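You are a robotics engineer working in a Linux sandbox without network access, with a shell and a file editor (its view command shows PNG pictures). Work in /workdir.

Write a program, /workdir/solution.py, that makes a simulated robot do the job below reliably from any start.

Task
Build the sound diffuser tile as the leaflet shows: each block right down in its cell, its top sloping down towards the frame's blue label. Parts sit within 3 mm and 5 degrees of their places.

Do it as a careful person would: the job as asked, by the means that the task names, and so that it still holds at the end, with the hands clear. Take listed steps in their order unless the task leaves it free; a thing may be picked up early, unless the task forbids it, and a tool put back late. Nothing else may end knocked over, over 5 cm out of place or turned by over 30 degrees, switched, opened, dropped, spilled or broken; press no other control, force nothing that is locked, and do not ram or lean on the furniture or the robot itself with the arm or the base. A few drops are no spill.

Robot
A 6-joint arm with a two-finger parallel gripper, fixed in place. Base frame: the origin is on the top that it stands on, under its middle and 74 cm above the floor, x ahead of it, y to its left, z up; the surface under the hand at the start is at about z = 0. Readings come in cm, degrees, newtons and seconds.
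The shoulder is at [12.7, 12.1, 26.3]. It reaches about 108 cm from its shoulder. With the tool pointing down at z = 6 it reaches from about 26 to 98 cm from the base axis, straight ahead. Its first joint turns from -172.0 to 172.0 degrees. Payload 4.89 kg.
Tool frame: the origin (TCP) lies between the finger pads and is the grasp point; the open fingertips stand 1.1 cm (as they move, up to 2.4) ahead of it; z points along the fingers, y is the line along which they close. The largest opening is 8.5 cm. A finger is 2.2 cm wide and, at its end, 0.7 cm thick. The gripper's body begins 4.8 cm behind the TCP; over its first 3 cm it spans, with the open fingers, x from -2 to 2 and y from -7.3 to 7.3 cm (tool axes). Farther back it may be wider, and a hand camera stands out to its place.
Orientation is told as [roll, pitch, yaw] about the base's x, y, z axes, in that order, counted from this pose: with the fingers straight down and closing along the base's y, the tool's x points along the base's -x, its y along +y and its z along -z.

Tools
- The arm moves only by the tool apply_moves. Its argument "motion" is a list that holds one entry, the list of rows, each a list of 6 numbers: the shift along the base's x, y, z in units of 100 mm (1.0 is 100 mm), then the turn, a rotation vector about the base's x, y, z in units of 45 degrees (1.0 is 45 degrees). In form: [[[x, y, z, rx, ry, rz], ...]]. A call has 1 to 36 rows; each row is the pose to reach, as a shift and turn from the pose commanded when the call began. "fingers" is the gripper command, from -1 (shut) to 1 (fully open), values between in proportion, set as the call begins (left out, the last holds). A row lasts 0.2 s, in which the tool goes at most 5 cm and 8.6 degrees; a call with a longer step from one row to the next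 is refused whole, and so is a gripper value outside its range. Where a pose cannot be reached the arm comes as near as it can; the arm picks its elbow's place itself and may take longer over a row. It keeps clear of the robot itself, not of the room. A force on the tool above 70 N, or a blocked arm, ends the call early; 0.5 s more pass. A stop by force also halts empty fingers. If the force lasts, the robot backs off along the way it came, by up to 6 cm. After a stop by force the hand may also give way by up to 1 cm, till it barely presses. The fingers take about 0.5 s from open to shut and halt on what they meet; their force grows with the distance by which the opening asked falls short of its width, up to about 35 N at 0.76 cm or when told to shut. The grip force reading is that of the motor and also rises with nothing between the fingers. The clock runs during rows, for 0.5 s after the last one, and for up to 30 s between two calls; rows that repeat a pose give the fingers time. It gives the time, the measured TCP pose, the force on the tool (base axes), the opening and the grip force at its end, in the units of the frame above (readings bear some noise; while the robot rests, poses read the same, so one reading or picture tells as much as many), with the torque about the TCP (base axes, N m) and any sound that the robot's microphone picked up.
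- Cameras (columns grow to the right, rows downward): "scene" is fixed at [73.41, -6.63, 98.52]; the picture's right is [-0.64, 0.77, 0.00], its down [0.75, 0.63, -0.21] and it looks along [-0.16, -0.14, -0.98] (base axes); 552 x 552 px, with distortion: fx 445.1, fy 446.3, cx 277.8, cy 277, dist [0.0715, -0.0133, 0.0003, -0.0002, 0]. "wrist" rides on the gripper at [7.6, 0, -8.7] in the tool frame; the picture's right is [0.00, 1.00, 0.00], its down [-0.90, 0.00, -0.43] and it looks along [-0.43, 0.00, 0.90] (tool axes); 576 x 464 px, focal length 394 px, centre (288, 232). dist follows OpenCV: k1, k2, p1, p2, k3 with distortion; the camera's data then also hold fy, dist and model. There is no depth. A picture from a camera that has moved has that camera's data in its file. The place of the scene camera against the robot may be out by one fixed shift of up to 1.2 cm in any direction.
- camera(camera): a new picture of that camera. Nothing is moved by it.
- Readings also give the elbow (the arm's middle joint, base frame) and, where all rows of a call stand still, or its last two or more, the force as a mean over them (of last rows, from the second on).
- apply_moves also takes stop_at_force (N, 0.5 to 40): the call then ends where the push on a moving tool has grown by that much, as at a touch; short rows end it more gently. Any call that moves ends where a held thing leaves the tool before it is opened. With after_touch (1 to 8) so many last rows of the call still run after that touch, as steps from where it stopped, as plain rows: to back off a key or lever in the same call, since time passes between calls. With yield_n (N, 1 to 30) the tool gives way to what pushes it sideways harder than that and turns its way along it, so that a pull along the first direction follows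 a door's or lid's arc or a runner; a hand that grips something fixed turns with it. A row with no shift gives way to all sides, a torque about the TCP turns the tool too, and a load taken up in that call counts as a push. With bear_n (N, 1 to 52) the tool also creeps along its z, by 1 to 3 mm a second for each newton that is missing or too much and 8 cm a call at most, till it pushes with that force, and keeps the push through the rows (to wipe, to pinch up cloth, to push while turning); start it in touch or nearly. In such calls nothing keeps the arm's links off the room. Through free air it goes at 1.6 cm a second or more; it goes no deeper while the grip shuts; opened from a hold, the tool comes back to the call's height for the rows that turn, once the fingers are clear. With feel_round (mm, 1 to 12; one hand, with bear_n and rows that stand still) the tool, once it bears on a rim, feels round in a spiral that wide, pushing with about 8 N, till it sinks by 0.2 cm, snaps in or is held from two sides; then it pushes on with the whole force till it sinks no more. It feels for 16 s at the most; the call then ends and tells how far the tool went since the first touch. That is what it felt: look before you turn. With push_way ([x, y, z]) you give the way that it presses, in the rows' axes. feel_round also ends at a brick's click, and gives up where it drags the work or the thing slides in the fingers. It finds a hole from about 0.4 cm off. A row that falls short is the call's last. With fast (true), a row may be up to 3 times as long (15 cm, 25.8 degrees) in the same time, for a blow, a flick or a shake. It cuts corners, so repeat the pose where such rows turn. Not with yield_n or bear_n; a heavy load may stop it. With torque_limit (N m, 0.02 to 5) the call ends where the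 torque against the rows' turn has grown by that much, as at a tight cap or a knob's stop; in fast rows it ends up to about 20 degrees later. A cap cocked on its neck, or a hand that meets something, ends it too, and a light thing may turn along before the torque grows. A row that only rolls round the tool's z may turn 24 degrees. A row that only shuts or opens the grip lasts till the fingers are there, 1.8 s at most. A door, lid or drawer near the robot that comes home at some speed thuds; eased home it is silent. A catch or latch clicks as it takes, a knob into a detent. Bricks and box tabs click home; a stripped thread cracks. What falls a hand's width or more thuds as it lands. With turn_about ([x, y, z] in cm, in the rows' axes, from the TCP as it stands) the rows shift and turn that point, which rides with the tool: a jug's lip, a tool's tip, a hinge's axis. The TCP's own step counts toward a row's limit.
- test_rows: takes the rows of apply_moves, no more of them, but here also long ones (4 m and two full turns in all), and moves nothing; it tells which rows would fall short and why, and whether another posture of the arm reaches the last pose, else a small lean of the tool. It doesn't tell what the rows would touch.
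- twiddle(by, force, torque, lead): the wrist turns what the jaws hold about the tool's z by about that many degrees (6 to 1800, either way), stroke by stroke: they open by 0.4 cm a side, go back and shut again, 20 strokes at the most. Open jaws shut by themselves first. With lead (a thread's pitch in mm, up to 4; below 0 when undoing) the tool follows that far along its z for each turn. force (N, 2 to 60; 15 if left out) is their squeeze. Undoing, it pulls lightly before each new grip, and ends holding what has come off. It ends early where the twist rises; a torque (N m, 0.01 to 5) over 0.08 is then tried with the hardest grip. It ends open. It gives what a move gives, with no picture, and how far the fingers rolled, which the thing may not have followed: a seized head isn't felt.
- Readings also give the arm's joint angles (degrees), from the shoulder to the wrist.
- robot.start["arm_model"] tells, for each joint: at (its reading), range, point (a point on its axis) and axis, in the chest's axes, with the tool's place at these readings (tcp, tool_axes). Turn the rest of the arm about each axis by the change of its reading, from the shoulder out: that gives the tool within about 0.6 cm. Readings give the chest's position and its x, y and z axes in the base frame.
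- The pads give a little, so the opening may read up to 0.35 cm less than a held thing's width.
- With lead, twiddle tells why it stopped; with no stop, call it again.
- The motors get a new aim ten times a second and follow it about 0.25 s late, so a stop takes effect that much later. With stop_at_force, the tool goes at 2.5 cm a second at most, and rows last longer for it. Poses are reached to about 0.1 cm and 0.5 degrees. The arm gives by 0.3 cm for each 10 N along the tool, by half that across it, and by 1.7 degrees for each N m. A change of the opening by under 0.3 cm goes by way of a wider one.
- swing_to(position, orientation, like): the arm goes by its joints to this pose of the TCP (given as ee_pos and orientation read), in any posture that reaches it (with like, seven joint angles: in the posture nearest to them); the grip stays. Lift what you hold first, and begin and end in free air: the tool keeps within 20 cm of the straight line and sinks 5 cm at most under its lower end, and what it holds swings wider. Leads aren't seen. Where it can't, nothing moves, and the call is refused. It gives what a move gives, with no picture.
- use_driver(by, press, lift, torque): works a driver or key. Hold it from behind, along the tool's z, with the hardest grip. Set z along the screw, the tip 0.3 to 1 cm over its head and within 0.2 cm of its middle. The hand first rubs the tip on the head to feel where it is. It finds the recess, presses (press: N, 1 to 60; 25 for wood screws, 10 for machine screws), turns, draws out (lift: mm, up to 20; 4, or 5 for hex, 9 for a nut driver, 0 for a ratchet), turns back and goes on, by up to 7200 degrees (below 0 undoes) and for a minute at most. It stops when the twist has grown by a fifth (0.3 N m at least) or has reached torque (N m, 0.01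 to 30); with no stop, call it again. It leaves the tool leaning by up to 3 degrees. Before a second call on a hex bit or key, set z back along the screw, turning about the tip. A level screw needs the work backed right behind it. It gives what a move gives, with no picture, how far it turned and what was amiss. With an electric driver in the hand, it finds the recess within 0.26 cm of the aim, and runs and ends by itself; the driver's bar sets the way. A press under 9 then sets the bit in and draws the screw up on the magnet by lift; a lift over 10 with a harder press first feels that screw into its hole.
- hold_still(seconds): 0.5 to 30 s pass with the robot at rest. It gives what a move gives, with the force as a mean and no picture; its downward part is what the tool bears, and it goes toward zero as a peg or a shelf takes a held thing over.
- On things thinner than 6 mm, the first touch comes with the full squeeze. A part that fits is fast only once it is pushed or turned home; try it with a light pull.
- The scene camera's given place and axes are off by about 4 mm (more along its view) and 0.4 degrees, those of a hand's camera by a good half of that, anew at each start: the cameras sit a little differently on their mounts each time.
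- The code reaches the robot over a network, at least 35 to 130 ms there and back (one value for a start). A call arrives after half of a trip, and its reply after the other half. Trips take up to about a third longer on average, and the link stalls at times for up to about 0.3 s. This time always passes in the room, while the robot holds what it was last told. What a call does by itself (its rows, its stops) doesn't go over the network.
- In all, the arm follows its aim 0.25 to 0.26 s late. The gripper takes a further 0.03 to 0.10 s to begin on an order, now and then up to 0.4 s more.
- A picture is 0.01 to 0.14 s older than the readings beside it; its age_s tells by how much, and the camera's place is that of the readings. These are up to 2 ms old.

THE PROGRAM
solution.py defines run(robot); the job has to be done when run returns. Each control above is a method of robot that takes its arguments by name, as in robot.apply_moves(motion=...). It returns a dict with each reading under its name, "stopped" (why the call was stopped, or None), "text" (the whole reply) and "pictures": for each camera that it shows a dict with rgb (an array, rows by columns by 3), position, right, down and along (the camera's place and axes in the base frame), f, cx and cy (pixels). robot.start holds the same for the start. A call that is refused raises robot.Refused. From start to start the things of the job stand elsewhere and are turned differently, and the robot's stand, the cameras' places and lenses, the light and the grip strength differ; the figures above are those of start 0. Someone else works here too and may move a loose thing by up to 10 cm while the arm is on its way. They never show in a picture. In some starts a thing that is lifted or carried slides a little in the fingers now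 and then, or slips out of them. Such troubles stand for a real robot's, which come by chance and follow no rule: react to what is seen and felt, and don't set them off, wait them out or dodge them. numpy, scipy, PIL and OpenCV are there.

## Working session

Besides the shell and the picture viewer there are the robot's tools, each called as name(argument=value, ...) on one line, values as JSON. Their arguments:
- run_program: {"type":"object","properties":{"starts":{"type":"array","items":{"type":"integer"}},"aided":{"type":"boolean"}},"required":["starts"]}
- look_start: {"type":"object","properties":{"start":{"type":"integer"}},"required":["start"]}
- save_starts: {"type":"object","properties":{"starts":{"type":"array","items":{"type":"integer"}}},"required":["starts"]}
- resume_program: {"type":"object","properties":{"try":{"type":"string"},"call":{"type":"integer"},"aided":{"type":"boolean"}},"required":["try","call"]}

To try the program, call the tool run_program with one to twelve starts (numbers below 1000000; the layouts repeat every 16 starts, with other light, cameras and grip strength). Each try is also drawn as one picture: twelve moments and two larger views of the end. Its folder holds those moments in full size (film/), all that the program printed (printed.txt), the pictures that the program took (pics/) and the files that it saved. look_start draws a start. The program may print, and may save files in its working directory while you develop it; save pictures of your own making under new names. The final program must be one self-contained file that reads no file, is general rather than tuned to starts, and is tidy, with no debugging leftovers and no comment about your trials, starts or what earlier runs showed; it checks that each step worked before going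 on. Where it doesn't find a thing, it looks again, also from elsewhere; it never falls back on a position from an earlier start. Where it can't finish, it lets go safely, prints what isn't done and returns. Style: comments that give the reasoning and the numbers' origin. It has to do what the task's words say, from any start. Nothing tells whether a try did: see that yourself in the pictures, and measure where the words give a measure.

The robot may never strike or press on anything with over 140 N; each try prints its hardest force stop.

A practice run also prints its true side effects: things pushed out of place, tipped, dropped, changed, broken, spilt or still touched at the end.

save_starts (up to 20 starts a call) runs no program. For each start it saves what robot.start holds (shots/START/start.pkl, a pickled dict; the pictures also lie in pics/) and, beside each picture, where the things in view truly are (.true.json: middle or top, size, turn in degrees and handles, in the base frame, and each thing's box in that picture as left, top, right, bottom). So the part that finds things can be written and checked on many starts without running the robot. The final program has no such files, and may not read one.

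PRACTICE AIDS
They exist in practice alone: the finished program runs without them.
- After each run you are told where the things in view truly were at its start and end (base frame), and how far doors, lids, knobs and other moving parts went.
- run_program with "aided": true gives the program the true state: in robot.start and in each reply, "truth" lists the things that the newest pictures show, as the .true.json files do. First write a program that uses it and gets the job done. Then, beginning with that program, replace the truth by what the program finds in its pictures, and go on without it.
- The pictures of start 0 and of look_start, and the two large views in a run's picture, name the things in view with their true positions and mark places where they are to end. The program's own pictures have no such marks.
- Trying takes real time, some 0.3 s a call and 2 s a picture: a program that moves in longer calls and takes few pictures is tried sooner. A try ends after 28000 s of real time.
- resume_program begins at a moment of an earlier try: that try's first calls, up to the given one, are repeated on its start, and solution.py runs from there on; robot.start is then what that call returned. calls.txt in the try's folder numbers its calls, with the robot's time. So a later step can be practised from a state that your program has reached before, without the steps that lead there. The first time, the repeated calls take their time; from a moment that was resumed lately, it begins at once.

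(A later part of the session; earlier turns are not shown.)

```bash
cd /workdir && cat src/c_vision.py
```

```text
# ---------------------------------------------------------------------------------------------
# Pictures.

def ramp(value, no, yes):
    return np.clip((value - no) / (yes - no), 0, 1)


def sample(image, pixels, border=cv2.BORDER_CONSTANT):
    """The image's values at pixel positions of any array shape."""
    flat = pixels.reshape(-1, 2).astype(np.float32).clip(-9999, 9999)
    padded = np.pad(flat, ((0, 1024 - len(flat) % 1024), (0, 0))).reshape(-1, 1024, 2)
    values = cv2.remap(image, padded, None, cv2.INTER_LINEAR, borderMode=border)
    return values.reshape((-1,) + image.shape[2:])[:len(flat)].reshape(pixels.shape[:-1] + image.shape[2:])


class Camera:
    """What is learnt about a camera: how it truly sits, and what colour the bench has in it."""

    def __init__(self, shift):
        self.spread = np.array([shift] * 3 + [0.4] * 3)  # how far its given pose may be off
        self.error = np.zeros(6)
        self.wood = None


class View:
    """One picture, undistorted, with its pose and a map of each colour that the job knows."""

    def __init__(self, picture, camera, tool, opening, on_hand, covered=()):
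        self.camera, self.on_hand = camera, on_hand
        self.given = pose_of_axes(picture["position"], picture["right"], picture["down"], picture["along"])
        self.tool = self.given @ inverse(CAMERA_ON_TOOL) if on_hand else tool
        # OpenCV counts from the first pixel's middle, the camera's data from its corner.
        self.lens = np.array([[picture["f"], 0, picture["cx"] - 0.5],
                              [0, picture.get("fy", picture["f"]), picture["cy"] - 0.5], [0, 0, 1]])
        image = np.asarray(picture["rgb"], np.float32)
        if picture.get("dist") is not None:
            image = cv2.undistort(image, self.lens, np.asarray(picture["dist"], float))
        self.image = cv2.GaussianBlur(image, (0, 0), 0.7)
        self.open = self._unhidden(opening) * (image.max(2) > 0) * (1 - self.outline(covered, 6))
        self.colour = {name: share * self.open for name, share in self._colours().items()}

    def _unhidden(self, opening):
        """One where the robot doesn't stand in the camera's way."""
        hidden = np.zeros(self.image.shape[:2], np.uint8)
        if self.on_hand:
            hidden = self.outline(put(self.tool, np.array(finger_solids(opening)).reshape(-1, 3)).reshape(-1, 8, 3), 5)
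        else:
            _, balls, radii = arm_shape(self.tool[None])
            hand = put(self.tool, hand_points(round(opening))[::5])
            centres, radii = np.vstack([balls[0], hand]), np.r_[radii + 2.5, np.full(len(hand), 2.2)]
            depths = put(inverse(self.given), centres)[:, 2]
            for pixel, radius, depth in zip(self.project(centres), radii, depths):
                if depth > radius:
                    cv2.circle(hidden, tuple(int(p) for p in pixel), int(radius * self.lens[0, 0] / depth), 1, -1)
        hidden[:3] = hidden[-3:] = hidden[:, :3] = hidden[:, -3:] = 1
        return (1 - hidden).astype(np.float32)

    def _colours(self):
        """Colours are judged by log ratios against the bench's wood, so that light and cast drop out."""
        logs = np.log(self.image + 4)
        tone = np.dstack([logs[..., 0] - logs[..., 1], logs[..., 1] - logs[..., 2], logs[..., 1]])
        woody = (abs(tone[..., 0] - 0.3) < 0.22) & (abs(tone[..., 1] - 0.55) < 0.25) & (tone[..., 2] > 4.1)
        if self.camera.wood is None or woody.mean() > 0.3:
            self.camera.wood = np.median(tone[woody], 0) if woody.any() else np.array([0.27, 0.45, 4.85])
        red, warm, light = np.moveaxis((tone - self.camera.wood).astype(np.float32), 2, 0)
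        # Wood, white and black lie on one line of these ratios; teal and red lie to either side.
        aside = red - 0.55 * np.minimum(warm, 0.15)
        # Shade is lit by the wood around it and so looks warmer.
        warmth = warm + 0.2 * light
        plain = ramp(abs(aside), 0.24, 0.14)
        blue = ramp(warm, -0.62, -0.78)
        return {"yellow": ramp(warmth, 0.17, 0.33) * ramp(abs(red - 0.1), 0.35, 0.25) * ramp(light, -1.9, -1.5),
                "teal": ramp(aside, -0.16, -0.3) * ramp(warm, -0.62, -0.5) * ramp(light, -2.4, -2.0),
                "white": ramp(warmth, -0.09, -0.19) * plain * ramp(light, -1.45, -1.1) * (1 - blue),
                "red": ramp(aside, 0.18, 0.32) * ramp(warmth, 0.25, 0.1),
                "blue": blue,
                "paper": ramp(warm, -0.23, -0.28) * plain * ramp(light, -0.7, -0.4) * (1 - blue),
                "dark": ramp(light, -0.85, -1.2) * ramp(warmth, -0.2, -0.35) * ramp(abs(aside), 0.3, 0.2) * (1 - blue),
                "wood": ramp(abs(warmth), 0.22, 0.14) * plain * ramp(light, -1.2, -0.8)}

    def share(self, colours):
        """The map of pixels that have any of these colours, or with "not" in front, none of them."""
        first, *names = ["", *colours.split()][colours.startswith("not "):]
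        share = np.max([self.colour[name] for name in names], 0)
        return self.open - share if first else share

    def pose(self, error=None):
        error = self.camera.error if error is None else error
        return self.given @ pose(error[:3], error[3:])

    def project(self, points, error=None):
        """Pixels of points; those behind the camera land far outside the picture."""
        camera = self.pose(error)
        local = (points - camera[:3, 3]) @ (camera[:3, :3] @ self.lens.T)
        return np.where(local[..., 2:] > 0.5, local[..., :2] / np.maximum(local[..., 2:], 0.5), -5000)

    def outline(self, solids, grown=0):
        """A mask of the pixels that these solids cover."""
        mask = np.zeros(self.image.shape[:2], np.uint8)
        for solid in solids:
            pixels = self.project(solid)
            if pixels.min() <= -5000:
                pixels = self.project(skin(solid, 3.0))
                pixels = pixels[pixels.min(1) > -5000]
            if len(pixels) > 2:
                cv2.fillConvexPoly(mask, cv2.convexHull(pixels.clip(-9999, 9999).round().astype(np.int32)), 1)
        return cv2.dilate(mask, np.ones((2 * grown + 1,) * 2, np.uint8))

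    def nearest_edges(self, pixels, normals, reach, darkening):
        """How far along each normal the likeliest edge lies, and its contrast per pixel."""
        steps = np.arange(-reach - 2, reach + 3)
        line = pixels[:, None] + steps[:, None] * normals[:, None]
        sideways = normals[:, None, ::-1] * (1, -1)
        profile = sum(sample(self.image, line + side * sideways, cv2.BORDER_REPLICATE) for side in (-1.5, 0, 1.5)) / 3
        slope = (profile[:, 2:] - profile[:, :-2]) / 2
        contrast = np.where(darkening[:, None], np.maximum(-slope.sum(2), 0) / np.sqrt(3), np.linalg.norm(slope, axis=2))
        before, here, after = contrast[:, :-2], contrast[:, 1:-1], contrast[:, 2:]
        merit = np.where((here >= before) & (here > after), here * np.exp(-0.5 * (steps[2:-2] / reach) ** 2), 0)
        best = np.arange(len(pixels)), merit.argmax(1)
        before, here, after = before[best], here[best], after[best]
        within_pixel = 0.5 * (before - after) / np.minimum(before - 2 * here + after, -1e-6)
        return steps[2:-2][best[1]] + within_pixel, np.where(merit[best] > 0, here, 0)


# ---------------------------------------------------------------------------------------------
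# Fitting shapes to pictures: by colours for a wide search, then by edges for the last half millimetre.

ON_BENCH = np.array([1, 1, 0, 0, 0, 1])  # the ways in which a thing that rests on the bench can differ


def climb(score, where, pivot, spread, rounds=7, count=150):
    """The best-scoring pose near the given one, by random trials that close in on it."""
    mean, spread = np.zeros(6), np.asarray(spread, float)
    for _ in range(rounds):
        trials = mean + RANDOM.normal(size=(count, 6)) * spread
        trials[0] = mean
        scores = score(varied(where, trials, pivot))
        best = trials[np.argsort(-scores)[:count // 8]]
        mean, spread = best.mean(0), 0.75 * best.std(0) + 0.3 * spread
    return varied(where, best[0], pivot), scores.max()


def agreement(views, marks, poses):
    """For each pose and view, how well marks (point, colour) agree with it: -1 to 1, 0 if unseen."""
    total = np.zeros((len(poses), len(views)))
    for colour in {colour for _, colour in marks}:
        points = put(poses, [point for point, its in marks if its == colour])
        for k, view in enumerate(views):
            total[:, k] += sample(2 * view.share(colour) - view.open, view.project(points)).sum(1)
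    return total / len(marks)


def find_marks(views, marks, anchor, colour):
    """The flat pose that fits the marks best. Poses are tried that put the anchor, a point of the
    thing, on a patch of its rare colour."""
    seeds = []
    for view in views:
        pixels = np.argwhere(view.share(colour) > 0.6)[:, ::-1]
        camera = view.pose()
        rays = np.c_[pixels, np.ones(len(pixels))] @ inverse(view.lens).T @ camera[:3, :3].T
        rays = rays[rays[:, 2] < -0.2]
        seeds.append(camera[:2, 3] + rays[:, :2] / rays[:, 2:] * (anchor[2] - camera[2, 3]))
    seeds = np.unique(np.round(np.concatenate(seeds)), axis=0)
    if not len(seeds):
        return None, 0
    seeds = RANDOM.permutation(seeds)[:1200]
    yaws = np.arange(0, 360, 6.0)
    poses = (flat_pose(seeds[:, :1], seeds[:, 1:], yaws) @ pose((-anchor[0], -anchor[1], 0))).reshape(-1, 4, 4)

    def score(trials):
        return agreement(views, marks, trials).sum(1)

    tops = poses[np.argsort(-score(poses))[:6]]
    where, _ = max((climb(score, top, top @ pose(anchor), ON_BENCH * (0.8, 0.8, 0, 0, 0, 4)) for top in tops),
                   key=lambda result: result[1])
    return where, agreement(views, marks, where[None]).max()


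def fit_edges(views, edges, where, pivot, spread, visible, reaches=(4, 3, 2, 2), calibrate=False):
    """Moves a shape till its edges lie on those of the pictures. Gives the pose and the share of
    the visible edge points that found an edge. With calibrate, the camera's error is fitted too."""
    points, directions, darkening = edges
    camera = views[0].camera
    prior = np.r_[np.zeros(6), np.zeros(6) if calibrate else camera.error]
    scale = np.r_[spread, camera.spread * calibrate]
    state, free = np.r_[np.zeros(6), camera.error], np.flatnonzero(scale)

    def misses(trial):
        world = put(varied(where, trial[:6], pivot), points)
        return np.concatenate([(view.project(world[chosen], trial[6:]) * normals).sum(1) - offsets
                               for view, chosen, normals, offsets in found])

    for reach in reaches:
        now, found, expected = varied(where, state[:6], pivot), [], 0
        world = put(now, points)
        for view in views:
            pixels = view.project(world, state[6:])
            chosen = np.flatnonzero((sample(view.open, pixels) > 0.99) & visible(view, now, world))
            ahead = view.project(put(now, points[chosen] + 0.1 * directions[chosen]), state[6:])
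            normals = unit(ahead - pixels[chosen])[:, ::-1] * (1, -1)
            shifts, contrast = view.nearest_edges(pixels[chosen], normals, reach, darkening[chosen])
            clear = contrast > 2.5  # above the cameras' grain
            # Blur spreads a bright rim half a pixel into the dark beside it.
            offsets = (pixels[chosen] * normals).sum(1) + shifts - 0.5 * darkening[chosen]
            found.append((view, chosen[clear], normals[clear], offsets[clear]))
            expected += len(chosen)
        if expected < 20:
            return where, 0.0
        for _ in range(3):
            miss = misses(state)
            slopes = np.column_stack([(misses(state + 1e-3 * np.eye(12)[k]) - miss) / 1e-3 for k in free])
            # Neighbouring points err alike, so each counts as good to 1 px only; strays fade out.
            weights = 1 / (1 + (miss / (0.25 * reach)) ** 2)
            state[free] -= np.linalg.solve(slopes.T * weights @ slopes + np.diag(scale[free] ** -2.0),
                                           slopes.T @ (weights * miss) + (state - prior)[free] / scale[free] ** 2)
    if calibrate:
        camera.error = state[6:]
    # An edge is met within 0.8 px, or from close by within the 0.3 mm by which edges are rounded.
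    slack = max(0.8, 0.03 * views[0].lens[0, 0] / np.linalg.norm(views[0].pose()[:3, 3] - world.mean(0)))
    return varied(where, state[:6], pivot), np.exp(-0.5 * (misses(state) / slack) ** 2).sum() / expected


def in_sight(view, points, solids, margin=0.2):
    eye, seen = view.pose()[:3, 3], np.ones(len(points), bool)
    for solid in solids:
        seen &= ~hides(solid, points, eye, margin)
    return seen


@lru_cache
def block_edges(kind):
    shape = block_shape(kind)
    points, directions = along_lines(shape[EDGES[:, 0]], shape[EDGES[:, 1]])
    return points, directions, np.zeros(len(points), bool)


class BlockFit:
    """Compares a block with pictures, leaving out what other solids hide or might be taken for it."""

    def __init__(self, kind, views, near, solids, lookalikes):
        self.kind, self.views, self.solids, self.shape = kind, views, solids, block_shape(kind)
        self.counts, self.sums = [], []
        for view in views:
            eye = view.pose()[:3, 3]
            cloud = near + lattice(*[(-3, 0, 3)] * 3)
            fronts = [solid for solid in solids if hides(solid, cloud, eye, 0).any()
                      and np.linalg.norm(solid.mean(0) - eye) < np.linalg.norm(near - eye)]
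            counts = view.open * (1 - view.outline(fronts + lookalikes, 1))
            self.counts.append(counts)
            self.sums.append(np.cumsum((2 * view.colour[kind] - 1) * counts, 1, dtype=np.float32))

    def cover(self, poses):
        """Pixels of the block's colour within its outline, less the others there. The sum over the
        outline's area is taken along its border (Green's theorem), for many poses at once."""
        total, steps = 0, (np.arange(8)[:, None] + 0.5) / 8
        for view, sums in zip(self.views, self.sums):
            pixels = view.project(put(poses, self.shape))
            first, second = (pixels[:, FACES[:, k + 2]] - pixels[:, FACES[:, k]] for k in (0, 1))
            border = (first[..., 0] * second[..., 1] > first[..., 1] * second[..., 0]) @ FACE_EDGES
            a, b = pixels[:, EDGES[:, 0], None], pixels[:, EDGES[:, 1], None]
            means = sample(sums, a + steps * (b - a) - (0.5, 0), cv2.BORDER_REPLICATE).mean(2)
            total = total + (border * means * (b - a)[..., 0, 1]).sum(1) * (pixels.min((1, 2)) > -5000)
        return total

    def fill(self, where):
        """The share of the outline that has the block's colour, and the share that can be seen."""
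        coloured = counted = 0.0
        seen = []
        for view, counts in zip(self.views, self.counts):
            inside = view.outline([put(where, self.shape)]) * counts
            coloured, counted = coloured + (inside * view.colour[self.kind]).sum(), counted + inside.sum()
            seen.append(sample(counts, view.project(put(where, skin(self.shape, 1.5)))).mean())
        return coloured / max(counted, 1), max(seen)

    def polish(self, where, pivot, spread):
        """The pose that fits the edges, and a quality from 0 to 1."""
        def visible(view, now, points):
            return in_sight(view, points, self.solids) & in_sight(view, points, [put(now, self.shape)], -0.01)

        close = [view for view in self.views if view.on_hand] or self.views
        where, support = fit_edges(close, block_edges(self.kind), where, pivot, spread, visible)
        return where, (support + self.fill(where)[0]) / 2

    def _middle(self, where):
        return pose(put(where, self.shape).mean(0))

    def _best(self, starts, spread):
        """Of several starting poses, the one that ends up fitting best."""
        climbed = [climb(self.cover, start, self._middle(start), spread) for start in starts]
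        most, results = max(max(cover for _, cover in climbed), 1), []
        for where, cover in sorted(climbed, key=lambda result: -result[1])[:5]:
            where, quality = self.polish(where, self._middle(where), spread)
            results.append((quality + self.cover(where[None])[0] / most, quality, where))
        _, quality, where = max(results, key=lambda result: result[0])
        return where, quality

    def resting(self, near, faces):
        """The best pose on one of these faces. Each quarter turn gets its own trial, as they differ
        only by the slope."""
        starts, offsets = [], np.arange(-2, 2.1, 0.8)
        for face, quarter in itertools.product(faces, (0, 90, 180, 270)):
            x, y, yaw = lattice(near[0] + offsets, near[1] + offsets, quarter + np.arange(0, 90, 10)).T
            poses = flat_pose(x, y, yaw) @ resting_poses(self.kind)[face]
            starts.append(poses[self.cover(poses).argmax()])
        return self._best(starts, ON_BENCH * (0.5, 0.5, 0, 0, 0, 5))

    def leaning(self, near):
        """The best pose of any kind, for a block that has come down on other things."""
        turns = Rotation.random(6000, RANDOM).as_rotvec(degrees=True)
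        poses = pose(near + RANDOM.normal(size=turns.shape), turns) @ pose(-self.shape.mean(0))
        spread = np.array([0.8, 0.8, 0.8, 12, 12, 12])
        tops = poses[np.argsort(-self.cover(poses))[:12]]
        where, _ = max((climb(self.cover, top, self._middle(top), spread, 12) for top in tops), key=lambda r: r[1])
        # Poses that are alike but for the slope.
        alike = Rotation.create_group("O" if self.kind == "yellow" else "D4").as_rotvec(degrees=True)
        middle = self.shape.mean(0)
        return self._best(where @ pose(middle, alike) @ pose(-middle), spread / 2)

    def any_pose(self, near):
        """Upright if that fits well, else lying, else leaning. The freer fits have to do better, as
        they can mimic the others."""
        where, quality = self.resting(near, [0])
        for handicap, fit in ((0.03, lambda: self.resting(near, range(1, 6))), (0.1, lambda: self.leaning(near))):
            if quality < 0.78:
                other, its_quality = fit()
                if its_quality > quality + handicap:
                    where, quality = other, its_quality
        return where, quality


def colour_spots(kind, views, points, known):
    """Those points, best first, around which the views agree on the kind's colour."""
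    ball = np.vstack([np.eye(3), -np.eye(3)]) * 1.3
    shares, seen = [], []
    for view in views:
        counts = view.open * (1 - view.outline(known, 1))
        pixels = view.project(points[:, None] + ball)
        shares.append(sample(view.colour[kind] * counts, pixels).mean(1))
        seen.append(sample(counts, pixels).mean(1))
    # One view alone can't tell how far off a patch of colour is.
    votes = np.sum(shares, 0) / np.maximum(np.sum(seen, 0), min(len(views), 2)) + 0.02 * np.sum(shares, 0)
    spots = []
    while len(spots) < 6 and votes.max() > 0.45:
        nearby = np.linalg.norm(points - points[votes.argmax()], axis=1)
        spots.append(points[(nearby < 3) & (votes > 0.9 * votes.max())].mean(0))
        votes[nearby < 4.5] = 0
    return spots


def leaflet_marks():
    """What any such leaflet shows: a map of coloured cells in a brown border, on a sheet of white
    paper that stands on wood. Places are told along and up the sheet."""
    def ring(x, y):
        return [point for side in (-1, 1) for point in [*lattice([side * x], np.linspace(-y, y, 5)),
                                                        *lattice(np.linspace(-x, x, 6), [side * y])]]

    marks = [(on_map(cell) + offset, "yellow teal red dark") for cell in CELLS for offset in lattice(*[(-0.7, 0.7)] * 2)]
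    marks += [(MAP_MIDDLE + point, "not paper") for point in ring(6.3, 4.7)]
    marks += [(MAP_MIDDLE + point, "paper") for point in ring(7.6, 5.75)]
    marks += [((0, 15) + point, "paper") for point in ring(20.3, 14.4)]
    marks += [((0, 15) + point, "not paper") for point in ring(21.8, 15.8)]
    return [(on_sheet(*point), colour) for point, colour in marks]


def read_map(views, leaflet):
    """The kind of block for each cell that gets one, or None if a cell can't be made out."""
    plan = {}
    for cell in CELLS:
        points = put(leaflet, [on_sheet(*point) for point in on_map(cell) + lattice(*[(-0.4, 0, 0.4)] * 2)])
        shares = {name: sum(sample(view.colour[name], view.project(points)).mean() for view in views)
                  for name in [*HEIGHT, "dark"]}
        shares["white"] -= shares["dark"]  # printed black is no darker than a white block's shaded side
        second, best = sorted(shares, key=shares.get)[-2:]
        seen = sum(sample(view.open, view.project(points)).mean() for view in views)
        if shares[best] - shares[second] < 0.4 * max(seen, 1):
            return None
        if best != "dark":
            plan[cell] = best
    return plan


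def tile_marks(placed):
    """What the frame shows with these cells filled."""
    marks = [((along, -FRAME_Y + LABEL_WIDTH / 2, RIM), "blue") for along in np.linspace(-5.3, 5.3, 12)]
    marks += [((along, side * (FRAME_Y - WALL / 2), RIM), "wood") for along in (-9, -7, 7, 9) for side in (-1, 1)]
    marks += [((side * (FRAME_X - WALL / 2), along, RIM), "wood") for along in (-6, -2, 2, 6) for side in (-1, 1)]
    for cell in CELLS:
        height, colour = (HEIGHT[placed[cell]] - 0.5, placed[cell]) if cell in placed else (0.7, "dark")
        marks += [(point, colour) for point in put(cell_pose(cell), lattice((-0.9, 0.9), (-0.9, 0.9), (height,)))]
    return marks


def fit_tile(views, frame, placed, solids, spread, reaches=(6, 4, 3, 2, 2), calibrate=False):
    """Fits the frame by the rims of its empty cells, its outline, its label and the blocks in it."""
    def ring(corners, **spacing):
        return along_lines(corners, np.roll(corners, -1, axis=0), **spacing)

    rim = box((-CELL / 2, CELL / 2), (-CELL / 2, CELL / 2), (RIM - FLOOR,) * 2)[:4]
    label = box((-LABEL_X, LABEL_X), (-FRAME_Y, LABEL_WIDTH - FRAME_Y), (RIM,) * 2)[:4]
    parts = [ring(put(cell_pose(cell), rim), spacing=0.55, end_gap=0.6) for cell in CELLS if cell not in placed]
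    rims = sum(len(points) for points, _ in parts)
    parts += [ring(FRAME_SHAPE[4:], spacing=0.6), ring(label, end_gap=0.25)]
    parts += [(put(cell_pose(cell), block_edges(kind)[0][::2]), block_edges(kind)[1][::2]) for cell, kind in placed.items()]
    points, directions = (np.concatenate(column) for column in zip(*parts))
    on_rim = np.arange(len(points)) < rims
    above_rim = points[:, 2] > RIM - 0.01
    points[on_rim & (abs(points[:, :2]) < (FRAME_X - 1.5, FRAME_Y - 1.5)).all(1), 2] = DIVIDER

    def visible(view, now, world):
        own = [put(now @ cell_pose(cell), block_shape(kind)) for cell, kind in placed.items()]
        # Where a cell's wall shows as a thin strip, its upper and lower edges blur into one.
        pixels = view.project(world)
        normals = unit(view.project(put(now, points + 0.1 * directions)) - pixels)[:, ::-1] * (1, -1)
        wall = ((view.project(world - (RIM - FLOOR) * UP) - pixels) * normals).sum(1)
        blurred = on_rim & (wall > 0) & (wall < 5)
        return above_rim & ~blurred & in_sight(view, world, solids) & in_sight(view, world, own, -0.01)

    return fit_edges(views, (points, directions, on_rim), frame, frame, spread, visible, reaches, calibrate)
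```

```bash
cd /workdir && cat src/d_arm.py src/e_plan.py
```

```text
# ---------------------------------------------------------------------------------------------
# Driving the robot.

class Arm:
    def __init__(self, robot):
        self.robot = robot
        self.cameras = {"scene": Camera(0.9), "wrist": Camera(0.3)}
        self._note(robot.start)
        self.squeezing = False
        self.aim = self.tool  # rows count from the pose last commanded, not from the one reached

    def _note(self, reply):
        turn = Rotation.from_euler("xyz", reply["orientation"], degrees=True).as_rotvec(degrees=True)
        self.tool = pose(reply["ee_pos"], turn) @ TOOL_DOWN
        self.opening = reply["gripper_width"]
        self.force = np.array(reply.get("mean force", reply["contact_force"]))
        self.reply = reply

    def follow(self, path, opening=None, **options):
        """Runs the tool through these poses. False if it was stopped on the way."""
        path = np.array(path)
        if opening is not None:
            options["fingers"] = float(np.clip(2 * opening / FULL_OPENING - 1, -1, 1))
            self.squeezing = opening == 0
        # Twenty rows turn by under 180 degrees, so their rotation vectors stay unambiguous.
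        for part in np.array_split(path, (len(path) + 19) // 20):
            rows = np.hstack([(part - self.aim)[:, :3, 3] / 10, turn_of(part @ inverse(self.aim)) / 45])
            reply = self.robot.apply_moves(motion=[rows.tolist()], **options)
            self._note(reply)
            self.aim = part[-1]
            if reply["stopped"] or "bear_n" in options or gap_between(self.tool, self.aim) > 1.0:
                self.aim = self.tool
                return False
        return True

    def go(self, goal, step=3.0, **options):
        """Straight to the goal. It is repeated, as the arm takes some tenths of a second to settle."""
        return self.follow([*straight(self.aim, goal, step), goal], **options)

    def grip(self, opening):
        self.follow([self.aim] * 2, opening)

    def look(self, name="wrist", covered=()):
        picture = self.robot.camera(camera=name)["pictures"][name]
        return View(picture, self.cameras[name], self.tool, self.opening, name == "wrist", covered)


# ---------------------------------------------------------------------------------------------
# Planning.

SAFE_HEIGHT = 14.0  # above a block wherever it may have been put, and the bench's other things
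HOVER = 8.0  # how far short of a grip the hand stops to look; the whole block is then in view
PLAY_TO_TAKE, PLAY_TO_LEAVE = 1.0, 0.5  # between each open finger and the block

Grip = namedtuple("Grip", "pose width cost")  # the tool's pose in the block's own axes
Move = namedtuple("Move", "block grip goal cell")  # without a cell, the goal is a place on the bench


def room(tools, points, solids):
    """The least distance that the arm and these points of the hand keep from the solids and the bench."""
    tools = np.reshape(tools, (-1, 4, 4))
    if not reachable(tools).all():
        return -np.inf
    _, balls, radii = arm_shape(tools)
    least = 4.0  # more makes no difference
    for cloud, size in ((put(tools, points), 0), (balls, radii)):
        from_post = np.linalg.norm(cloud[..., :2] - POST, axis=-1) - POST_RADIUS
        least = min(least, (np.minimum(cloud[..., 2], from_post) - size).min())
        low, high = cloud.min(1) - np.max(size) - least, cloud.max(1) + np.max(size) + least
        for solid in solids:
            near = ((low < solid.max(0)) & (high > solid.min(0))).all(1)
            if near.any():
                least = min(least, (distance_to(solid, cloud[near]) - size).min())
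    return least


def way_out(tool, points, height):
    """The pose above this one at which the points are that high, drawn in if the arm can't reach it."""
    rise = max(0, height - put(tool, points)[:, 2].min())
    inwards = unit((SHOULDER - tool[:3, 3]) * (1, 1, 0))
    options = pose(rise * UP + np.outer((0, 3, 7, 15), inwards)) @ tool
    return options[reachable(options).argmax()]


def route(start, goal, points, solids):
    """A clear path that goes up, across and down, or None."""
    margin = min(1.2, room(start, points, solids), room(goal, points, solids)) - 0.3
    for height in SAFE_HEIGHT + np.array([1, 4, 9, 16, 25]):
        first, last = way_out(start, points, height), way_out(goal, points, height)
        if reachable(np.array([first, last])).all():
            up, across, down = straight(start, first), by_joints(first, last), straight(last, goal)
            if (put(across, points)[..., 2].min() > SAFE_HEIGHT and room(across, points, solids) > max(margin, 0.5)
                    and room([*up, *down], points, solids) > margin):
                return np.concatenate([up, across, down])
    return None


def viewpoints(target, distance, side, now, points, solids):
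    """Clear tool poses from which the hand camera sees the target, best those from the given side."""
    yaw, lean, farther = lattice(np.arange(0, 360, 15), (-30, -15, 0, 12, 24), (1, 1.3)).T
    tools = flat_pose(0, 0, yaw) @ pose(turn=np.outer(lean, (0, 1, 0))) @ TOOL_DOWN
    cameras = tools @ CAMERA_ON_TOOL
    rays = cameras[:, :3, :3] @ unit(np.array([0, -0.12, 1]))  # the fingers hide the picture's lower part
    eyes = target - distance * farther[:, None] * rays
    tools = pose(eyes - cameras[:, :3, 3]) @ tools
    turning = abs(arm_shape(tools)[0] - arm_shape(now[None])[0]).max(1)
    cost = np.degrees(np.arccos((-rays @ unit(side)).clip(-1, 1))) + 0.03 * turning + 0.15 * abs(lean) + 40 * farther
    for k in sorted(np.flatnonzero(reachable(tools, 4)), key=cost.__getitem__):
        if (put(tools[k], points)[:, 2].min() > SAFE_HEIGHT and room(tools[k], points, solids) > 3
                and not any(hides(solid, np.array([target - 5 * rays[k]]), eyes[k], 0) for solid in solids)):
            yield tools[k]


@lru_cache
def grips(kind):
    """Ways to hold a block. Best are the two sides beside the slope, which are equally high. The
    shallow grip is for the tile: it ends 0.35 cm above a neighbour that is one size shorter. A grip
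    across the corners is the last resort for a block that is hard to get at."""
    found = []
    for around, tilt, (depth, cost) in itertools.product(range(0, 360, 45), range(-165, 181, 15),
                                                         ((1.6, 0), (0.75, 5), (HEIGHT[kind] / 2, 12))):
        width, extra = {90: (4.5, 0), 0: (4.5, 20)}.get(around % 180, (6.3, 100))
        if (extra and depth < 1) or (width > 5 and abs(tilt) > 60):
            continue
        # The fingertips reach 1 cm beyond a point on the block's axis.
        at = pose((0, 0, HEIGHT[kind] - depth), around * UP) @ pose(turn=(0, tilt, 0)) @ TOOL_DOWN
        grip = Grip(at @ pose((0, 0, 1.0 - fingertip(width))), width, cost + extra)
        if distance_to(block_shape(kind), put(grip.pose, hand_points(width + 1))).min() > 0.3:
            found.append(grip)
    return found


def tilt_of(tool):
    return np.degrees(np.arccos(np.clip(-tool[2, 2], -1, 1)))


def backed_off(tool, distance):
    return tool @ pose(np.multiply.outer(distance, -UP))


def has_room(where, grip, play, solids, margin):
    """Whether the hand can come to a block at that pose, and leave with it or without it."""
    tool = where @ grip.pose
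    empty, loaded = backed_off(tool, np.linspace(0, HOVER, 5)), raised(tool, np.linspace(0, 4, 3))
    return (tilt_of(tool) < 65 and reachable(np.concatenate([empty, loaded]), 10 * min(margin, 0.25)).all()
            and room(loaded, hand_points(grip.width), solids) > min(margin, 0.25)
            and room(empty, hand_points(grip.width + 2 * play), solids) > margin)


class Bench:
    """What the robot knows of its surroundings, and what it can do there."""

    def __init__(self):
        self.leaflet = self.frame = None
        self.plan, self.placed = {}, {}  # the kind of block for each cell, and in each cell
        self.loose, self.views = [], []
        self.caprice = 0  # random cost, so that a way that has failed isn't taken again and again

    @property
    def furniture(self):
        return [PLATE] + [put(self.leaflet, shape) for shape in (RISER_SHAPE, SHEET_SHAPE, WALL_SHAPE)]

    def blocks(self, *without):
        seated = [Block(kind, self.frame @ cell_pose(cell)) for cell, kind in self.placed.items()]
        return seated + [block for block in self.loose if block not in without]

    def solids(self, *without):
        return self.furniture + [put(self.frame, FRAME_SHAPE)] + [block.solid for block in self.blocks(*without)]

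    def open_cells(self):
        """The cells still to be filled, in the leaflet's order."""
        return [cell for kind in HEIGHT for cell in self.plan if self.plan[cell] == kind and cell not in self.placed]

    def block_fit(self, kind, views, near, without=None):
        lookalikes = [block.solid for block in self.blocks(without) if block.kind == kind]
        return BlockFit(kind, views, near, self.solids(without), lookalikes + [put(self.leaflet, SHEET_SHAPE)])

    def find_blocks(self, held):
        """Finds the loose blocks in the survey's views. False if some that are needed are missing."""
        self.loose = []
        wanted = [self.plan[cell] for cell in self.open_cells()]
        if held:
            wanted.remove(held.kind)
        area = put(self.leaflet, lattice(np.arange(-66, 67), np.arange(-60, 17), [0]))
        # White comes last, as other things look like it; fallen blocks are sought only if some are missing.
        for fallen, kind in itertools.product((False, True), ("red", "teal", "yellow", "white")):
            if kind not in wanted:
                continue
            heights = np.arange(SIDE / 2, 12, 1.5) if fallen else [HEIGHT[kind] / 2]
            points = np.concatenate([area + height * UP for height in heights])
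            on_tile = distance_to(put(self.frame, FRAME_SHAPE), points * (1, 1, 0)) < 1
            points = points[((points[:, 2] < 6) | on_tile) & np.all([distance_to(solid, points) > 1 for solid in self.solids()], 0)]
            known = [put(self.leaflet, SHEET_SHAPE)] + [block.solid for block in self.blocks()]
            found = []
            for spot in colour_spots(kind, self.views, points, known):
                if all(distance_to(block.solid, spot) > 0.5 for block in self.loose):
                    fit = self.block_fit(kind, self.views, spot)
                    where, quality = fit.any_pose(spot) if fallen else fit.resting(spot, [0])
                    if quality > 0.66:
                        found.append((quality, Block(kind, where)))
                        self.loose.append(found[-1][1])
            for _, block in sorted(found, key=lambda result: -result[0]):
                if kind in wanted:
                    wanted.remove(kind)
                else:
                    self.loose.remove(block)
        return not wanted

    def free_spots(self, block):
        """Places on bare wood, with room all round for the hand; the nearest come first."""
        spots = put(self.leaflet, lattice(np.arange(-45, 46, 3), np.arange(-48, -11, 3), [0]))
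        reach = np.linalg.norm(spots[:, :2] - SHOULDER[:2], axis=1)
        gaps = np.min([distance_to(solid, spots + UP) for solid in self.solids(block)], 0)
        patches = (spots[:, None] + lattice(*[np.arange(-6, 7, 2)] * 2, [0])).reshape(-1, 3)
        wood = seen = 0
        for view in self.views:
            visible = in_sight(view, patches, self.solids(), 0.5)
            wood = wood + visible * sample(view.colour["wood"], view.project(patches))
            seen = seen + visible * sample(view.open, view.project(patches))
        bare = (wood > 0.6 * np.maximum(seen, 1)).reshape(len(spots), -1).mean(1) > 0.95
        cost = np.linalg.norm(spots - block.middle, axis=1) + np.linalg.norm(spots - self.frame[:3, 3], axis=1) - 4 * gaps.clip(0, 10)
        cost += self.caprice * RANDOM.random(len(spots))
        return [spots[k] for k in np.argsort(cost) if bare[k] and gaps[k] > 6.5 and 38 < reach[k] < 82]

    def ways_to_take(self, block, *ignored):
        """The grips that can be had on a block where it is, best first."""
        solids = self.solids(block, *ignored)
        ranked = sorted(grips(block.kind), key=lambda grip: grip.cost + 1.5 * tilt_of(block.pose @ grip.pose)
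                        + self.caprice * RANDOM.random())
        return (grip for grip in ranked if has_room(block.pose, grip, PLAY_TO_TAKE, solids, 0.5))

    def fits_cell(self, kind, grip, goal, solids, margin=0.25):
        """Whether a block that is held so can be lowered into its cell; the push has to be nearly along the fingers."""
        shaft = put(raised(goal, np.array([2.0, 8.0])), skin(block_shape(kind), 2.0))
        return (grip.width < 5 and tilt_of(goal @ grip.pose) < 32
                and min(distance_to(solid, shaft).min() for solid in self.furniture) > margin
                and has_room(goal, grip, PLAY_TO_LEAVE, solids, margin))

    def move_to_cell(self, block, ways, margin=0.25):
        for grip in ways:
            for cell in self.open_cells():
                goal = self.frame @ cell_pose(cell)
                if self.plan[cell] == block.kind and self.fits_cell(block.kind, grip, goal, self.solids(block), margin):
                    return Move(block, grip, goal, cell)
        return None

    def move_aside(self, block, ways, keep_clear=()):
        """A move that stands the block up at a free spot, where it can be gripped anew from straight
        above. A block that is upside down is first laid on a side."""
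        solids, ways = self.solids(block) + list(keep_clear), list(itertools.islice(ways, 16))
        spots = [spot for spot in self.free_spots(block) if all(distance_to(solid, spot + UP) > 6.5 for solid in keep_clear)]
        faces = [rest for rest in resting_poses(block.kind) if rest[2, 2] > min(block.pose[2, 2] + 0.5, 0.9)]
        best_grips = [grip for grip in grips(block.kind) if grip.cost == 5 and tilt_of(grip.pose) < 1]
        for rest, grip in itertools.product(faces, ways):
            if tilt_of(rest @ grip.pose) > 62:
                continue
            for spot in spots[:10]:
                goals = flat_pose(spot[0], spot[1], np.arange(0, 360, 20.0)) @ rest
                turning = abs(arm_shape(goals @ grip.pose)[0] - arm_shape((block.pose @ grip.pose)[None])[0]).sum(1)
                for goal in goals[np.argsort(turning)]:
                    if has_room(goal, grip, PLAY_TO_TAKE, solids, 0.5) and (
                            rest[2, 2] < 0.9 or all(has_room(goal, best, PLAY_TO_TAKE, solids, 0.7) for best in best_grips)):
                        return Move(block, grip, goal, None)
        return None

    def next_move(self):
        """Sets in a block of the kind that is due if it can; else makes that possible."""
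        kind = self.plan[self.open_cells()[0]]
        due = sorted((block for block in self.loose if block.kind == kind),
                     key=lambda block: gap_between(block.pose, self.frame) + self.caprice * RANDOM.random())
        # Whatever has fallen on the tile goes first.
        for block in self.loose:
            if distance_to(put(self.frame, FRAME_SHAPE), skin(block.solid, 1.0) * (1, 1, 0)).min() < -0.5:
                due.insert(0, block)
                move = self.move_aside(block, self.ways_to_take(block))
                if move:
                    return move
        for choose in (self.move_to_cell, self.move_aside):
            for block in due:
                move = block.kind == kind and choose(block, self.ways_to_take(block))
                if move:
                    return move
        for block in due:
            neighbours = [other for other in self.loose if other is not block and gap_between(other.pose, block.pose) < 16]
            for other in sorted(neighbours, key=lambda other: gap_between(other.pose, block.pose)):
                move = self.move_aside(other, self.ways_to_take(other), [block.solid, other.solid])
                if move:
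                    return move
        raise Setback(f"no {kind} block can be gripped")

    def frame_has_room(self, frame):
        """Whether every open cell could be filled from straight above with the frame at that pose."""
        return all(any(self.fits_cell(self.plan[cell], grip, frame @ cell_pose(cell), self.furniture)
                       for grip in grips(self.plan[cell]) if grip.cost == 5 and tilt_of(grip.pose) < 1)
                   for cell in self.open_cells())

    def better_frame_pose(self):
        """The nearest pose of the frame that has room, with 0.4 cm to spare towards the leaflet."""
        changes = lattice((0, -2, 2), np.arange(-12, 0, 0.5), [0], [0], [0], (0, -8, 8, -16, 16))
        cost = np.linalg.norm(changes[:, :2], axis=1) + 0.04 * abs(changes[:, 5])
        pivot = flat_pose(*self.frame[:2, 3], yaw_of(self.leaflet))
        for change in changes[np.argsort(cost)]:
            if self.frame_has_room(varied(self.frame, change, pivot)):
                goal = varied(self.frame, change - (0, 0.4, 0, 0, 0, 0), pivot)
                if self.frame_has_room(goal):
                    return goal
        raise Setback("there is no room for the hand over the frame")

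    def wall_grip(self, goal):
        """A tool pose in the frame's axes that pinches its outer wall at an empty cell, as far
        ahead in the way of the pull as may be."""
        solids = self.furniture + [block.solid for block in self.blocks()]
        options = []
        for (row, column), flip in itertools.product(CELLS, (0, 180)):
            x, y = cell_pose((row, column))[:2, 3]
            if (row, column) not in self.placed:
                if row in (0, ROWS - 1):
                    options.append(flat_pose(x, np.sign(y) * (FRAME_Y - WALL / 2), flip))
                if column in (0, COLUMNS - 1):
                    options.append(flat_pose(np.sign(x) * (FRAME_X - WALL / 2), y, 90 + flip))
        pull = (inverse(self.frame) @ goal)[:3, 3]
        for option in sorted(options, key=lambda option: -unit(option[:3, 3]) @ pull):
            grip = raised(option @ TOOL_DOWN, FLOOR + 0.45 + fingertip(WALL))
            tools = np.concatenate([raised(frame @ grip, np.linspace(0, HOVER, 5)) for frame in (self.frame, goal)])
            if reachable(tools, 2.5).all() and room(tools, hand_points(3.0), solids) > 0.6:
                return grip
        raise Setback("the frame can't be gripped")
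```

```bash
cd /workdir && cat src/f_job.py
```

```text
# ---------------------------------------------------------------------------------------------
# The job.

class Job:
    def __init__(self, robot):
        self.arm, self.bench = Arm(robot), Bench()
        self.held = None  # the block in the fingers, with its pose in the tool's axes
        self.width = 0  # of the grip on it

    # Moving and looking.

    def hand(self):
        points = hand_points(round(self.arm.opening, 1))
        return np.vstack([points, skin(self.held.solid, 1.5)]) if self.held else points

    def travel(self, *goals):
        """Goes to the first of the goals to which there is a clear way."""
        for goal in goals:
            path = route(self.arm.aim, goal, self.hand(), self.bench.solids())
            if path is not None:
                if not self.arm.follow([*path, goal]):
                    raise Setback("the arm was stopped on its way")
                return
        raise Setback("there is no clear way")

    def look_at(self, target, distance, side):
        """A view of the hand camera; the side is told in the leaflet's axes."""
        options = viewpoints(target, distance, self.bench.leaflet[:3, :3] @ side, self.arm.aim, self.hand(), self.bench.solids())
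        self.travel(*itertools.islice(options, 4))
        return self.look()

    def look(self, name="wrist"):
        return self.arm.look(name, [put(self.arm.tool, self.held.solid)] if self.held else [])

    def find_frame(self, views):
        """Where the frame roughly is, by its colours."""
        frame, agrees = find_marks(views, tile_marks(self.bench.placed), (0, LABEL_WIDTH / 2 - FRAME_Y, RIM), "blue")
        return frame if agrees > 0.55 else None

    def fit_frame(self, views, hidden_by=(), reaches=(6, 4, 3, 2, 2), calibrate=False):
        """Where the frame exactly is, by its edges."""
        bench = self.bench
        solids = bench.furniture + [block.solid for block in bench.loose] + list(hidden_by)
        frame, support = fit_tile(views, bench.frame, bench.placed, solids, ON_BENCH * (0.5, 0.5, 0, 0, 0, 2), reaches, calibrate)
        note("frame", support, (inverse(bench.frame) @ frame)[:2, 3], angle_between(frame, bench.frame))
        if support < 0.5:
            raise Setback("the frame is not where it was")
        bench.frame = frame

    def get_bearings(self):
        """Finds the leaflet and the frame in the scene camera's picture. The arm is drawn in and held
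        high, where it is clear of whatever stands on the bench, and swung aside if it hides them."""
        arm, bench = self.arm, self.bench
        arm.go(way_out(arm.aim, self.hand(), 38), opening=FULL_OPENING)
        swing, views = arm_shape(arm.aim[None])[0][0, 0], []
        for aside in (0, 35, -35, 70, -70):
            lookout = tools_at(np.array([[np.clip(swing + aside, -95, 95), -24, 108, 84, 90, 0]]))[0]
            arm.follow([*by_joints(arm.aim, lookout), lookout])
            views.append(arm.look("scene"))
            if aside:
                views.append(arm.look())
            bench.leaflet, agrees = find_marks(views, leaflet_marks(), on_sheet(*MAP_MIDDLE), "yellow teal red")
            bench.frame = self.find_frame(views)
            note("bearings", aside, agrees, bench.frame is not None)
            if agrees > 0.6 and bench.frame is not None:
                return views
        raise Setback("the leaflet and the frame can't be found")

    def calibrate(self, scene_views):
        """Views of the frame from several sides and distances tell how the hand camera truly sits.
        The scene camera's place is then put right by the frame as well."""
        bench, rough = self.bench, self.bench.frame
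        sides = ((34, (-0.4, -0.2, 1)), (30, (0, -0.6, 1)), (30, (0.4, 0, 1)), (25, (0, 0.15, 1)))
        views = [self.look_at(rough[:3, 3] + RIM * UP, distance, side) for distance, side in sides]
        bench.frame = self.find_frame(views)
        if bench.frame is None:
            raise Setback("the frame is not where it was")
        self.fit_frame(views, reaches=(10, 6, 4, 3, 2, 2), calibrate=True)
        scene, shift = scene_views[0], bench.frame[:3, 3] - rough[:3, 3]
        scene.camera.error[:3] += shift @ scene.given[:3, :3]
        fit_tile([view for view in scene_views if not view.on_hand], bench.frame, {}, bench.furniture, np.zeros(6), (3, 2, 2), True)
        bench.leaflet = pose(shift) @ bench.leaflet
        note("cameras", self.arm.cameras["wrist"].error, scene.camera.error)

    def read_leaflet(self):
        bench, marks = self.bench, leaflet_marks()
        for side in ((0, -0.9, 1), (-0.5, -1.2, 1), (0.5, -0.6, 1)):
            view = self.look_at(put(bench.leaflet, [on_sheet(5, 9)])[0], 42, side)
            leaflet, agrees = climb(lambda poses: agreement([view], marks, poses)[:, 0], bench.leaflet,
                                    bench.leaflet @ pose(on_sheet(*MAP_MIDDLE)), ON_BENCH * (0.7, 0.7, 0, 0, 0, 1.5), 10)
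            plan = read_map([view], leaflet)
            note("leaflet", agrees, leaflet[:2, 3], yaw_of(leaflet), plan and "".join(plan.get(c, "-")[0] for c in CELLS))
            if agrees > 0.55 and plan:
                bench.leaflet, bench.plan = leaflet, plan
                return
        raise Setback("the leaflet can't be read")

    def survey(self):
        """Looks over the whole bench for the frame and the loose blocks; from other places, if some are missing."""
        bench = self.bench
        bench.views = []
        for attempt in range(3):
            stops = sorted((-30, 0, 30), key=lambda x: gap_between(bench.leaflet @ pose((x, 0, 0)), self.arm.aim))
            for x in sorted(stops, reverse=stops[0] > 0):
                stray = RANDOM.uniform(-1, 1, (2, 3)) * (1, 1, 0) * min(attempt + bench.caprice / 20, 1)
                target = put(bench.leaflet, [(x * (1 + 0.25 * attempt), -19, 3) + 9 * stray[0]])[0]
                bench.views.append(self.look_at(target, 52, (0, -0.3, 1) + 0.5 * stray[1]))
                if x:
                    bench.views.append(self.look("scene"))
            close = [view for view in bench.views if view.on_hand]
            frame = self.find_frame(close)
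            if frame is not None:
                bench.frame, bench.loose = frame, []
                self.fit_frame(close)
                done = bench.find_blocks(self.held)
                note("survey", done, [(b.kind[0], *b.middle.round(1), round(yaw_of(b.pose)), b.upright) for b in bench.loose])
                if done:
                    return
        if frame is None:
            raise Setback("the frame can't be found")

    # Handling.

    def examine(self, block):
        """A close look at a block. False if it stands so differently that the grip must be planned anew."""
        where, quality = self.bench.block_fit(block.kind, [self.look()], block.middle, block).any_pose(block.middle)
        note("examine", block.kind, quality, gap_between(where, block.pose), angle_between(where, block.pose))
        if quality < 0.6:
            raise Setback(f"a {block.kind} block is not where it was")
        as_planned = gap_between(where, block.pose) < 0.5 and angle_between(where, block.pose) < 5
        block.pose = where
        return as_planned

    def take(self, block, grip):
        arm, bench = self.arm, self.bench
        self.travel(backed_off(block.pose @ grip.pose, HOVER))
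        if not self.examine(block):
            return
        tool = block.pose @ grip.pose
        arm.go(backed_off(tool, HOVER - 1), opening=grip.width + 2 * PLAY_TO_TAKE)
        if not arm.go(tool, 0.5, stop_at_force=6):
            raise Setback("the fingers met something")
        # Someone may have moved the block while the hand came down.
        fit = bench.block_fit(block.kind, [self.look()], block.middle, block)
        where, quality = fit.polish(block.pose, pose(block.middle), ON_BENCH * (0.3, 0.3, 0, 0, 0, 2))
        note("before closing", quality, gap_between(where, block.pose))
        if quality < 0.55:
            raise Setback(f"a {block.kind} block is not where it was")
        arm.grip(0)
        if abs(arm.opening - grip.width) > 0.5:
            raise Setback("the grip failed")
        bench.loose.remove(block)
        self.held, self.width = Block(block.kind, inverse(arm.tool) @ where), grip.width
        if not arm.go(raised(arm.aim, 3.5), 1.0):
            raise Setback("the block was lost in lifting it")

    def check_hold(self):
        """Measures how the block sits in the fingers: it can slide along the pads and swing between them."""
        view = self.arm.look()
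        where = view.tool @ self.held.pose
        pads = view.tool @ pose((0, 0, 1.2))
        fit = self.bench.block_fit(self.held.kind, [view], put(view.tool, self.held.solid).mean(0))
        fit.solids = []  # nothing comes between the camera and what the hand holds
        spread = np.array([0.3, 0.08, 0.3, 0.5, 3, 0.5])
        found, quality = fit.polish(where, pads, spread)
        if quality < 0.8:
            slid, _ = climb(fit.cover, where, pads, spread * (2, 1, 2, 1, 4, 1 + self.width - 4.5), 12)
            found, quality = max((found, quality), fit.polish(slid, pads, spread), key=lambda result: result[1])
        note("hold", quality, (inverse(pads) @ found @ inverse(where) @ pads)[:3, 3], angle_between(found, where))
        if quality < 0.55:
            raise Setback("the block in the fingers can't be made out")
        self.held.pose = inverse(view.tool) @ found
        return view

    def current_grip(self):
        return Grip(inverse(self.held.pose), self.width, 0)

    def let_go(self, play):
        self.arm.grip(self.arm.opening + 2 * play)
        self.held = None
        self.arm.go(backed_off(self.arm.aim, HOVER), 1.5)

    def set_in(self, cell):
        """Lowers the held block into its cell. The cell is only 1.2 mm wider than the block, and the
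        arm is good to about 1 mm, so where the block lands on the rim the hand feels round for the cell."""
        arm, bench, kind = self.arm, self.bench, self.held.kind
        tops = [FLOOR + HEIGHT[other] + RISE for at, other in bench.placed.items() if abs(np.subtract(at, cell)).max() < 2]
        above = max([RIM, *tops]) + 1.5 - FLOOR

        def seat(height=0.0):
            return raised(bench.frame @ cell_pose(cell) @ inverse(self.held.pose), height)

        def proud():
            return (arm.tool @ self.held.pose)[2, 3] - FLOOR

        self.travel(seat(above))
        for _ in range(4):
            view = self.check_hold()
            self.fit_frame([view], [put(view.tool, self.held.solid)])
            if not bench.fits_cell(kind, self.current_grip(), bench.frame @ cell_pose(cell), bench.solids(), 0):
                note('no fit', room(seat(), hand_points(5.5), bench.solids()), arm_shape(seat()[None])[0])
                return
            # Slowly over the last stretch, as a stop by force comes a quarter of a second late.
            start, rim = seat(above - 0.5), seat(RIM - FLOOR + 0.4)
            arm.follow([*straight(arm.aim, start, 0.5), start, *straight(start, rim, 0.5), *straight(rim, seat(-0.3), 0.25)], stop_at_force=5)
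            first = proud()
            for feeling in ({}, {"feel_round": 4}):
                if 0.25 < proud() < RIM - FLOOR + 0.3 and arm.opening > 3:
                    arm.follow([arm.aim] * 10, bear_n=12, push_way=[0, 0, -1], **feeling)
                    note("  push", feeling, proud())
            note("in", cell, first, proud(), arm.force)
            if arm.opening < 3:
                raise Setback("the block slipped out")
            if proud() < 0.25:
                self.let_go(PLAY_TO_LEAVE)
                return self.check_seat(cell, kind)
            arm.go(raised(arm.aim, above - proud()), 1.0)
        raise Setback("the block doesn't go into its cell")

    def check_seat(self, cell, kind):
        bench, view = self.bench, self.look()
        block = Block(kind, bench.frame @ cell_pose(cell))
        self.fit_frame([view], [block.solid])
        seat = bench.frame @ cell_pose(cell)
        where, quality = bench.block_fit(kind, [view], block.middle).polish(seat, seat, np.array([0.05, 0.05, 0.3, 2, 2, 1]))
        note("seat", quality, (inverse(seat) @ where)[:3, 3], angle_between(where, seat))
        if quality < 0.55 or gap_between(where, seat) > 0.3 or angle_between(where, seat) > 5:
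            raise Setback("the block is not right down in its cell")
        bench.placed[cell] = kind

    def set_down(self, goal):
        arm, kind = self.arm, self.held.kind
        self.travel(raised(goal @ inverse(self.held.pose), 3.5))
        self.check_hold()
        tool = goal @ inverse(self.held.pose)
        if room(tool, hand_points(self.width), []) < 0.1:
            return
        near = raised(tool, 0.8)
        arm.follow([*straight(arm.aim, near, 0.5), *straight(near, raised(tool, -0.4), 0.2)], stop_at_force=4)
        landed = Block(kind, arm.tool @ self.held.pose)
        note("down", landed.solid[:, 2].min())
        if arm.opening < 3 or landed.solid[:, 2].min() > 0.5:
            raise Setback("the block didn't reach the bench")
        self.let_go(PLAY_TO_TAKE)
        self.bench.loose.append(Block(kind, goal))

    def pull_frame(self):
        """Draws the frame out from the leaflet's riser by its wall, just as far as the hand needs."""
        arm, bench = self.arm, self.bench
        goal = bench.better_frame_pose()
        swept = put(straight(bench.frame, goal, 1.0), FRAME_SHAPE)
        note("pull", gap_between(goal, bench.frame), angle_between(goal, bench.frame))
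        for block in bench.loose:
            if min(distance_to(solid, skin(block.solid, 1.0)).min() for solid in swept) < 0.6:
                move = bench.move_aside(block, bench.ways_to_take(block), swept)
                if not move:
                    raise Setback("a block is in the frame's way")
                return self.carry_out(move)
        grip = bench.wall_grip(goal)
        self.travel(raised(bench.frame @ grip, HOVER))
        self.fit_frame([self.look()])
        arm.go(raised(bench.frame @ grip, HOVER - 1), opening=3.0)
        if not arm.go(bench.frame @ grip, 0.5, stop_at_force=6):
            raise Setback("the fingers met something")
        self.fit_frame([self.look()])
        arm.grip(0)
        pulled = abs(arm.opening - WALL) < 0.4 and arm.go(goal @ grip, 0.4, stop_at_force=20)
        self.let_go(0.8)
        if not pulled:
            raise Setback("the frame didn't come along")
        bench.frame = goal
        self.fit_frame([self.look()], reaches=(12, 8, 4, 3, 2, 2))

    def carry_out(self, move):
        if not self.held:
            self.take(move.block, move.grip)
        if self.held and move.cell:
            self.set_in(move.cell)
        elif self.held:
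            self.set_down(move.goal)

    def step(self):
        bench = self.bench
        if self.held:
            self.check_hold()
            block, ways = Block(self.held.kind, self.arm.tool @ self.held.pose), [self.current_grip()]
            due = block.kind == bench.plan[bench.open_cells()[0]] and bench.caprice < 40
            move = (due and bench.move_to_cell(block, ways, 0)) or bench.move_aside(block, ways)
            if not move:
                raise Setback("there is no place for the block")
            self.carry_out(move)
        elif not bench.frame_has_room(bench.frame):
            self.pull_frame()
        else:
            self.carry_out(bench.next_move())

    def back_away(self):
        """After a setback: frees the fingers unless they hold a block, and gets them up from the work."""
        arm = self.arm
        if self.held and abs(arm.opening - self.width) > 1.0:
            self.held = None
        if self.held:
            arm.go(way_out(arm.aim, self.hand(), 4), 1.0)
            return
        if put(arm.aim, self.hand())[:, 2].min() < SAFE_HEIGHT:
            if arm.squeezing:
                arm.grip(arm.opening + 2 * PLAY_TO_LEAVE)
            way = backed_off(arm.aim, np.arange(1, HOVER + 1))
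            arm.follow([arm.aim, *way[reachable(way)]])
            arm.go(way_out(arm.aim, self.hand(), SAFE_HEIGHT))
        arm.grip(FULL_OPENING)

    def build(self):
        bench, sure = self.bench, False
        self.calibrate(self.get_bearings())
        self.read_leaflet()
        for _ in range(60):
            try:
                if not sure:
                    self.survey()
                    sure = True
                if not bench.open_cells():
                    return
                filled = len(bench.placed)
                self.step()
                if len(bench.placed) > filled:
                    bench.caprice = 0
            except Setback as reason:
                print(f"Looking again: {reason}.")
                note("SETBACK", reason, self.arm.reply["stopped"])
                sure, bench.caprice = False, bench.caprice + 10
                if bench.caprice > 80:
                    raise
                self.back_away()


def run(robot):
    job = Job(robot)
    try:
        job.build()
    except Setback as reason:
        print(f"Giving up: {reason}.")
    job.back_away()
    print("Cells not filled:", job.bench.open_cells())
```

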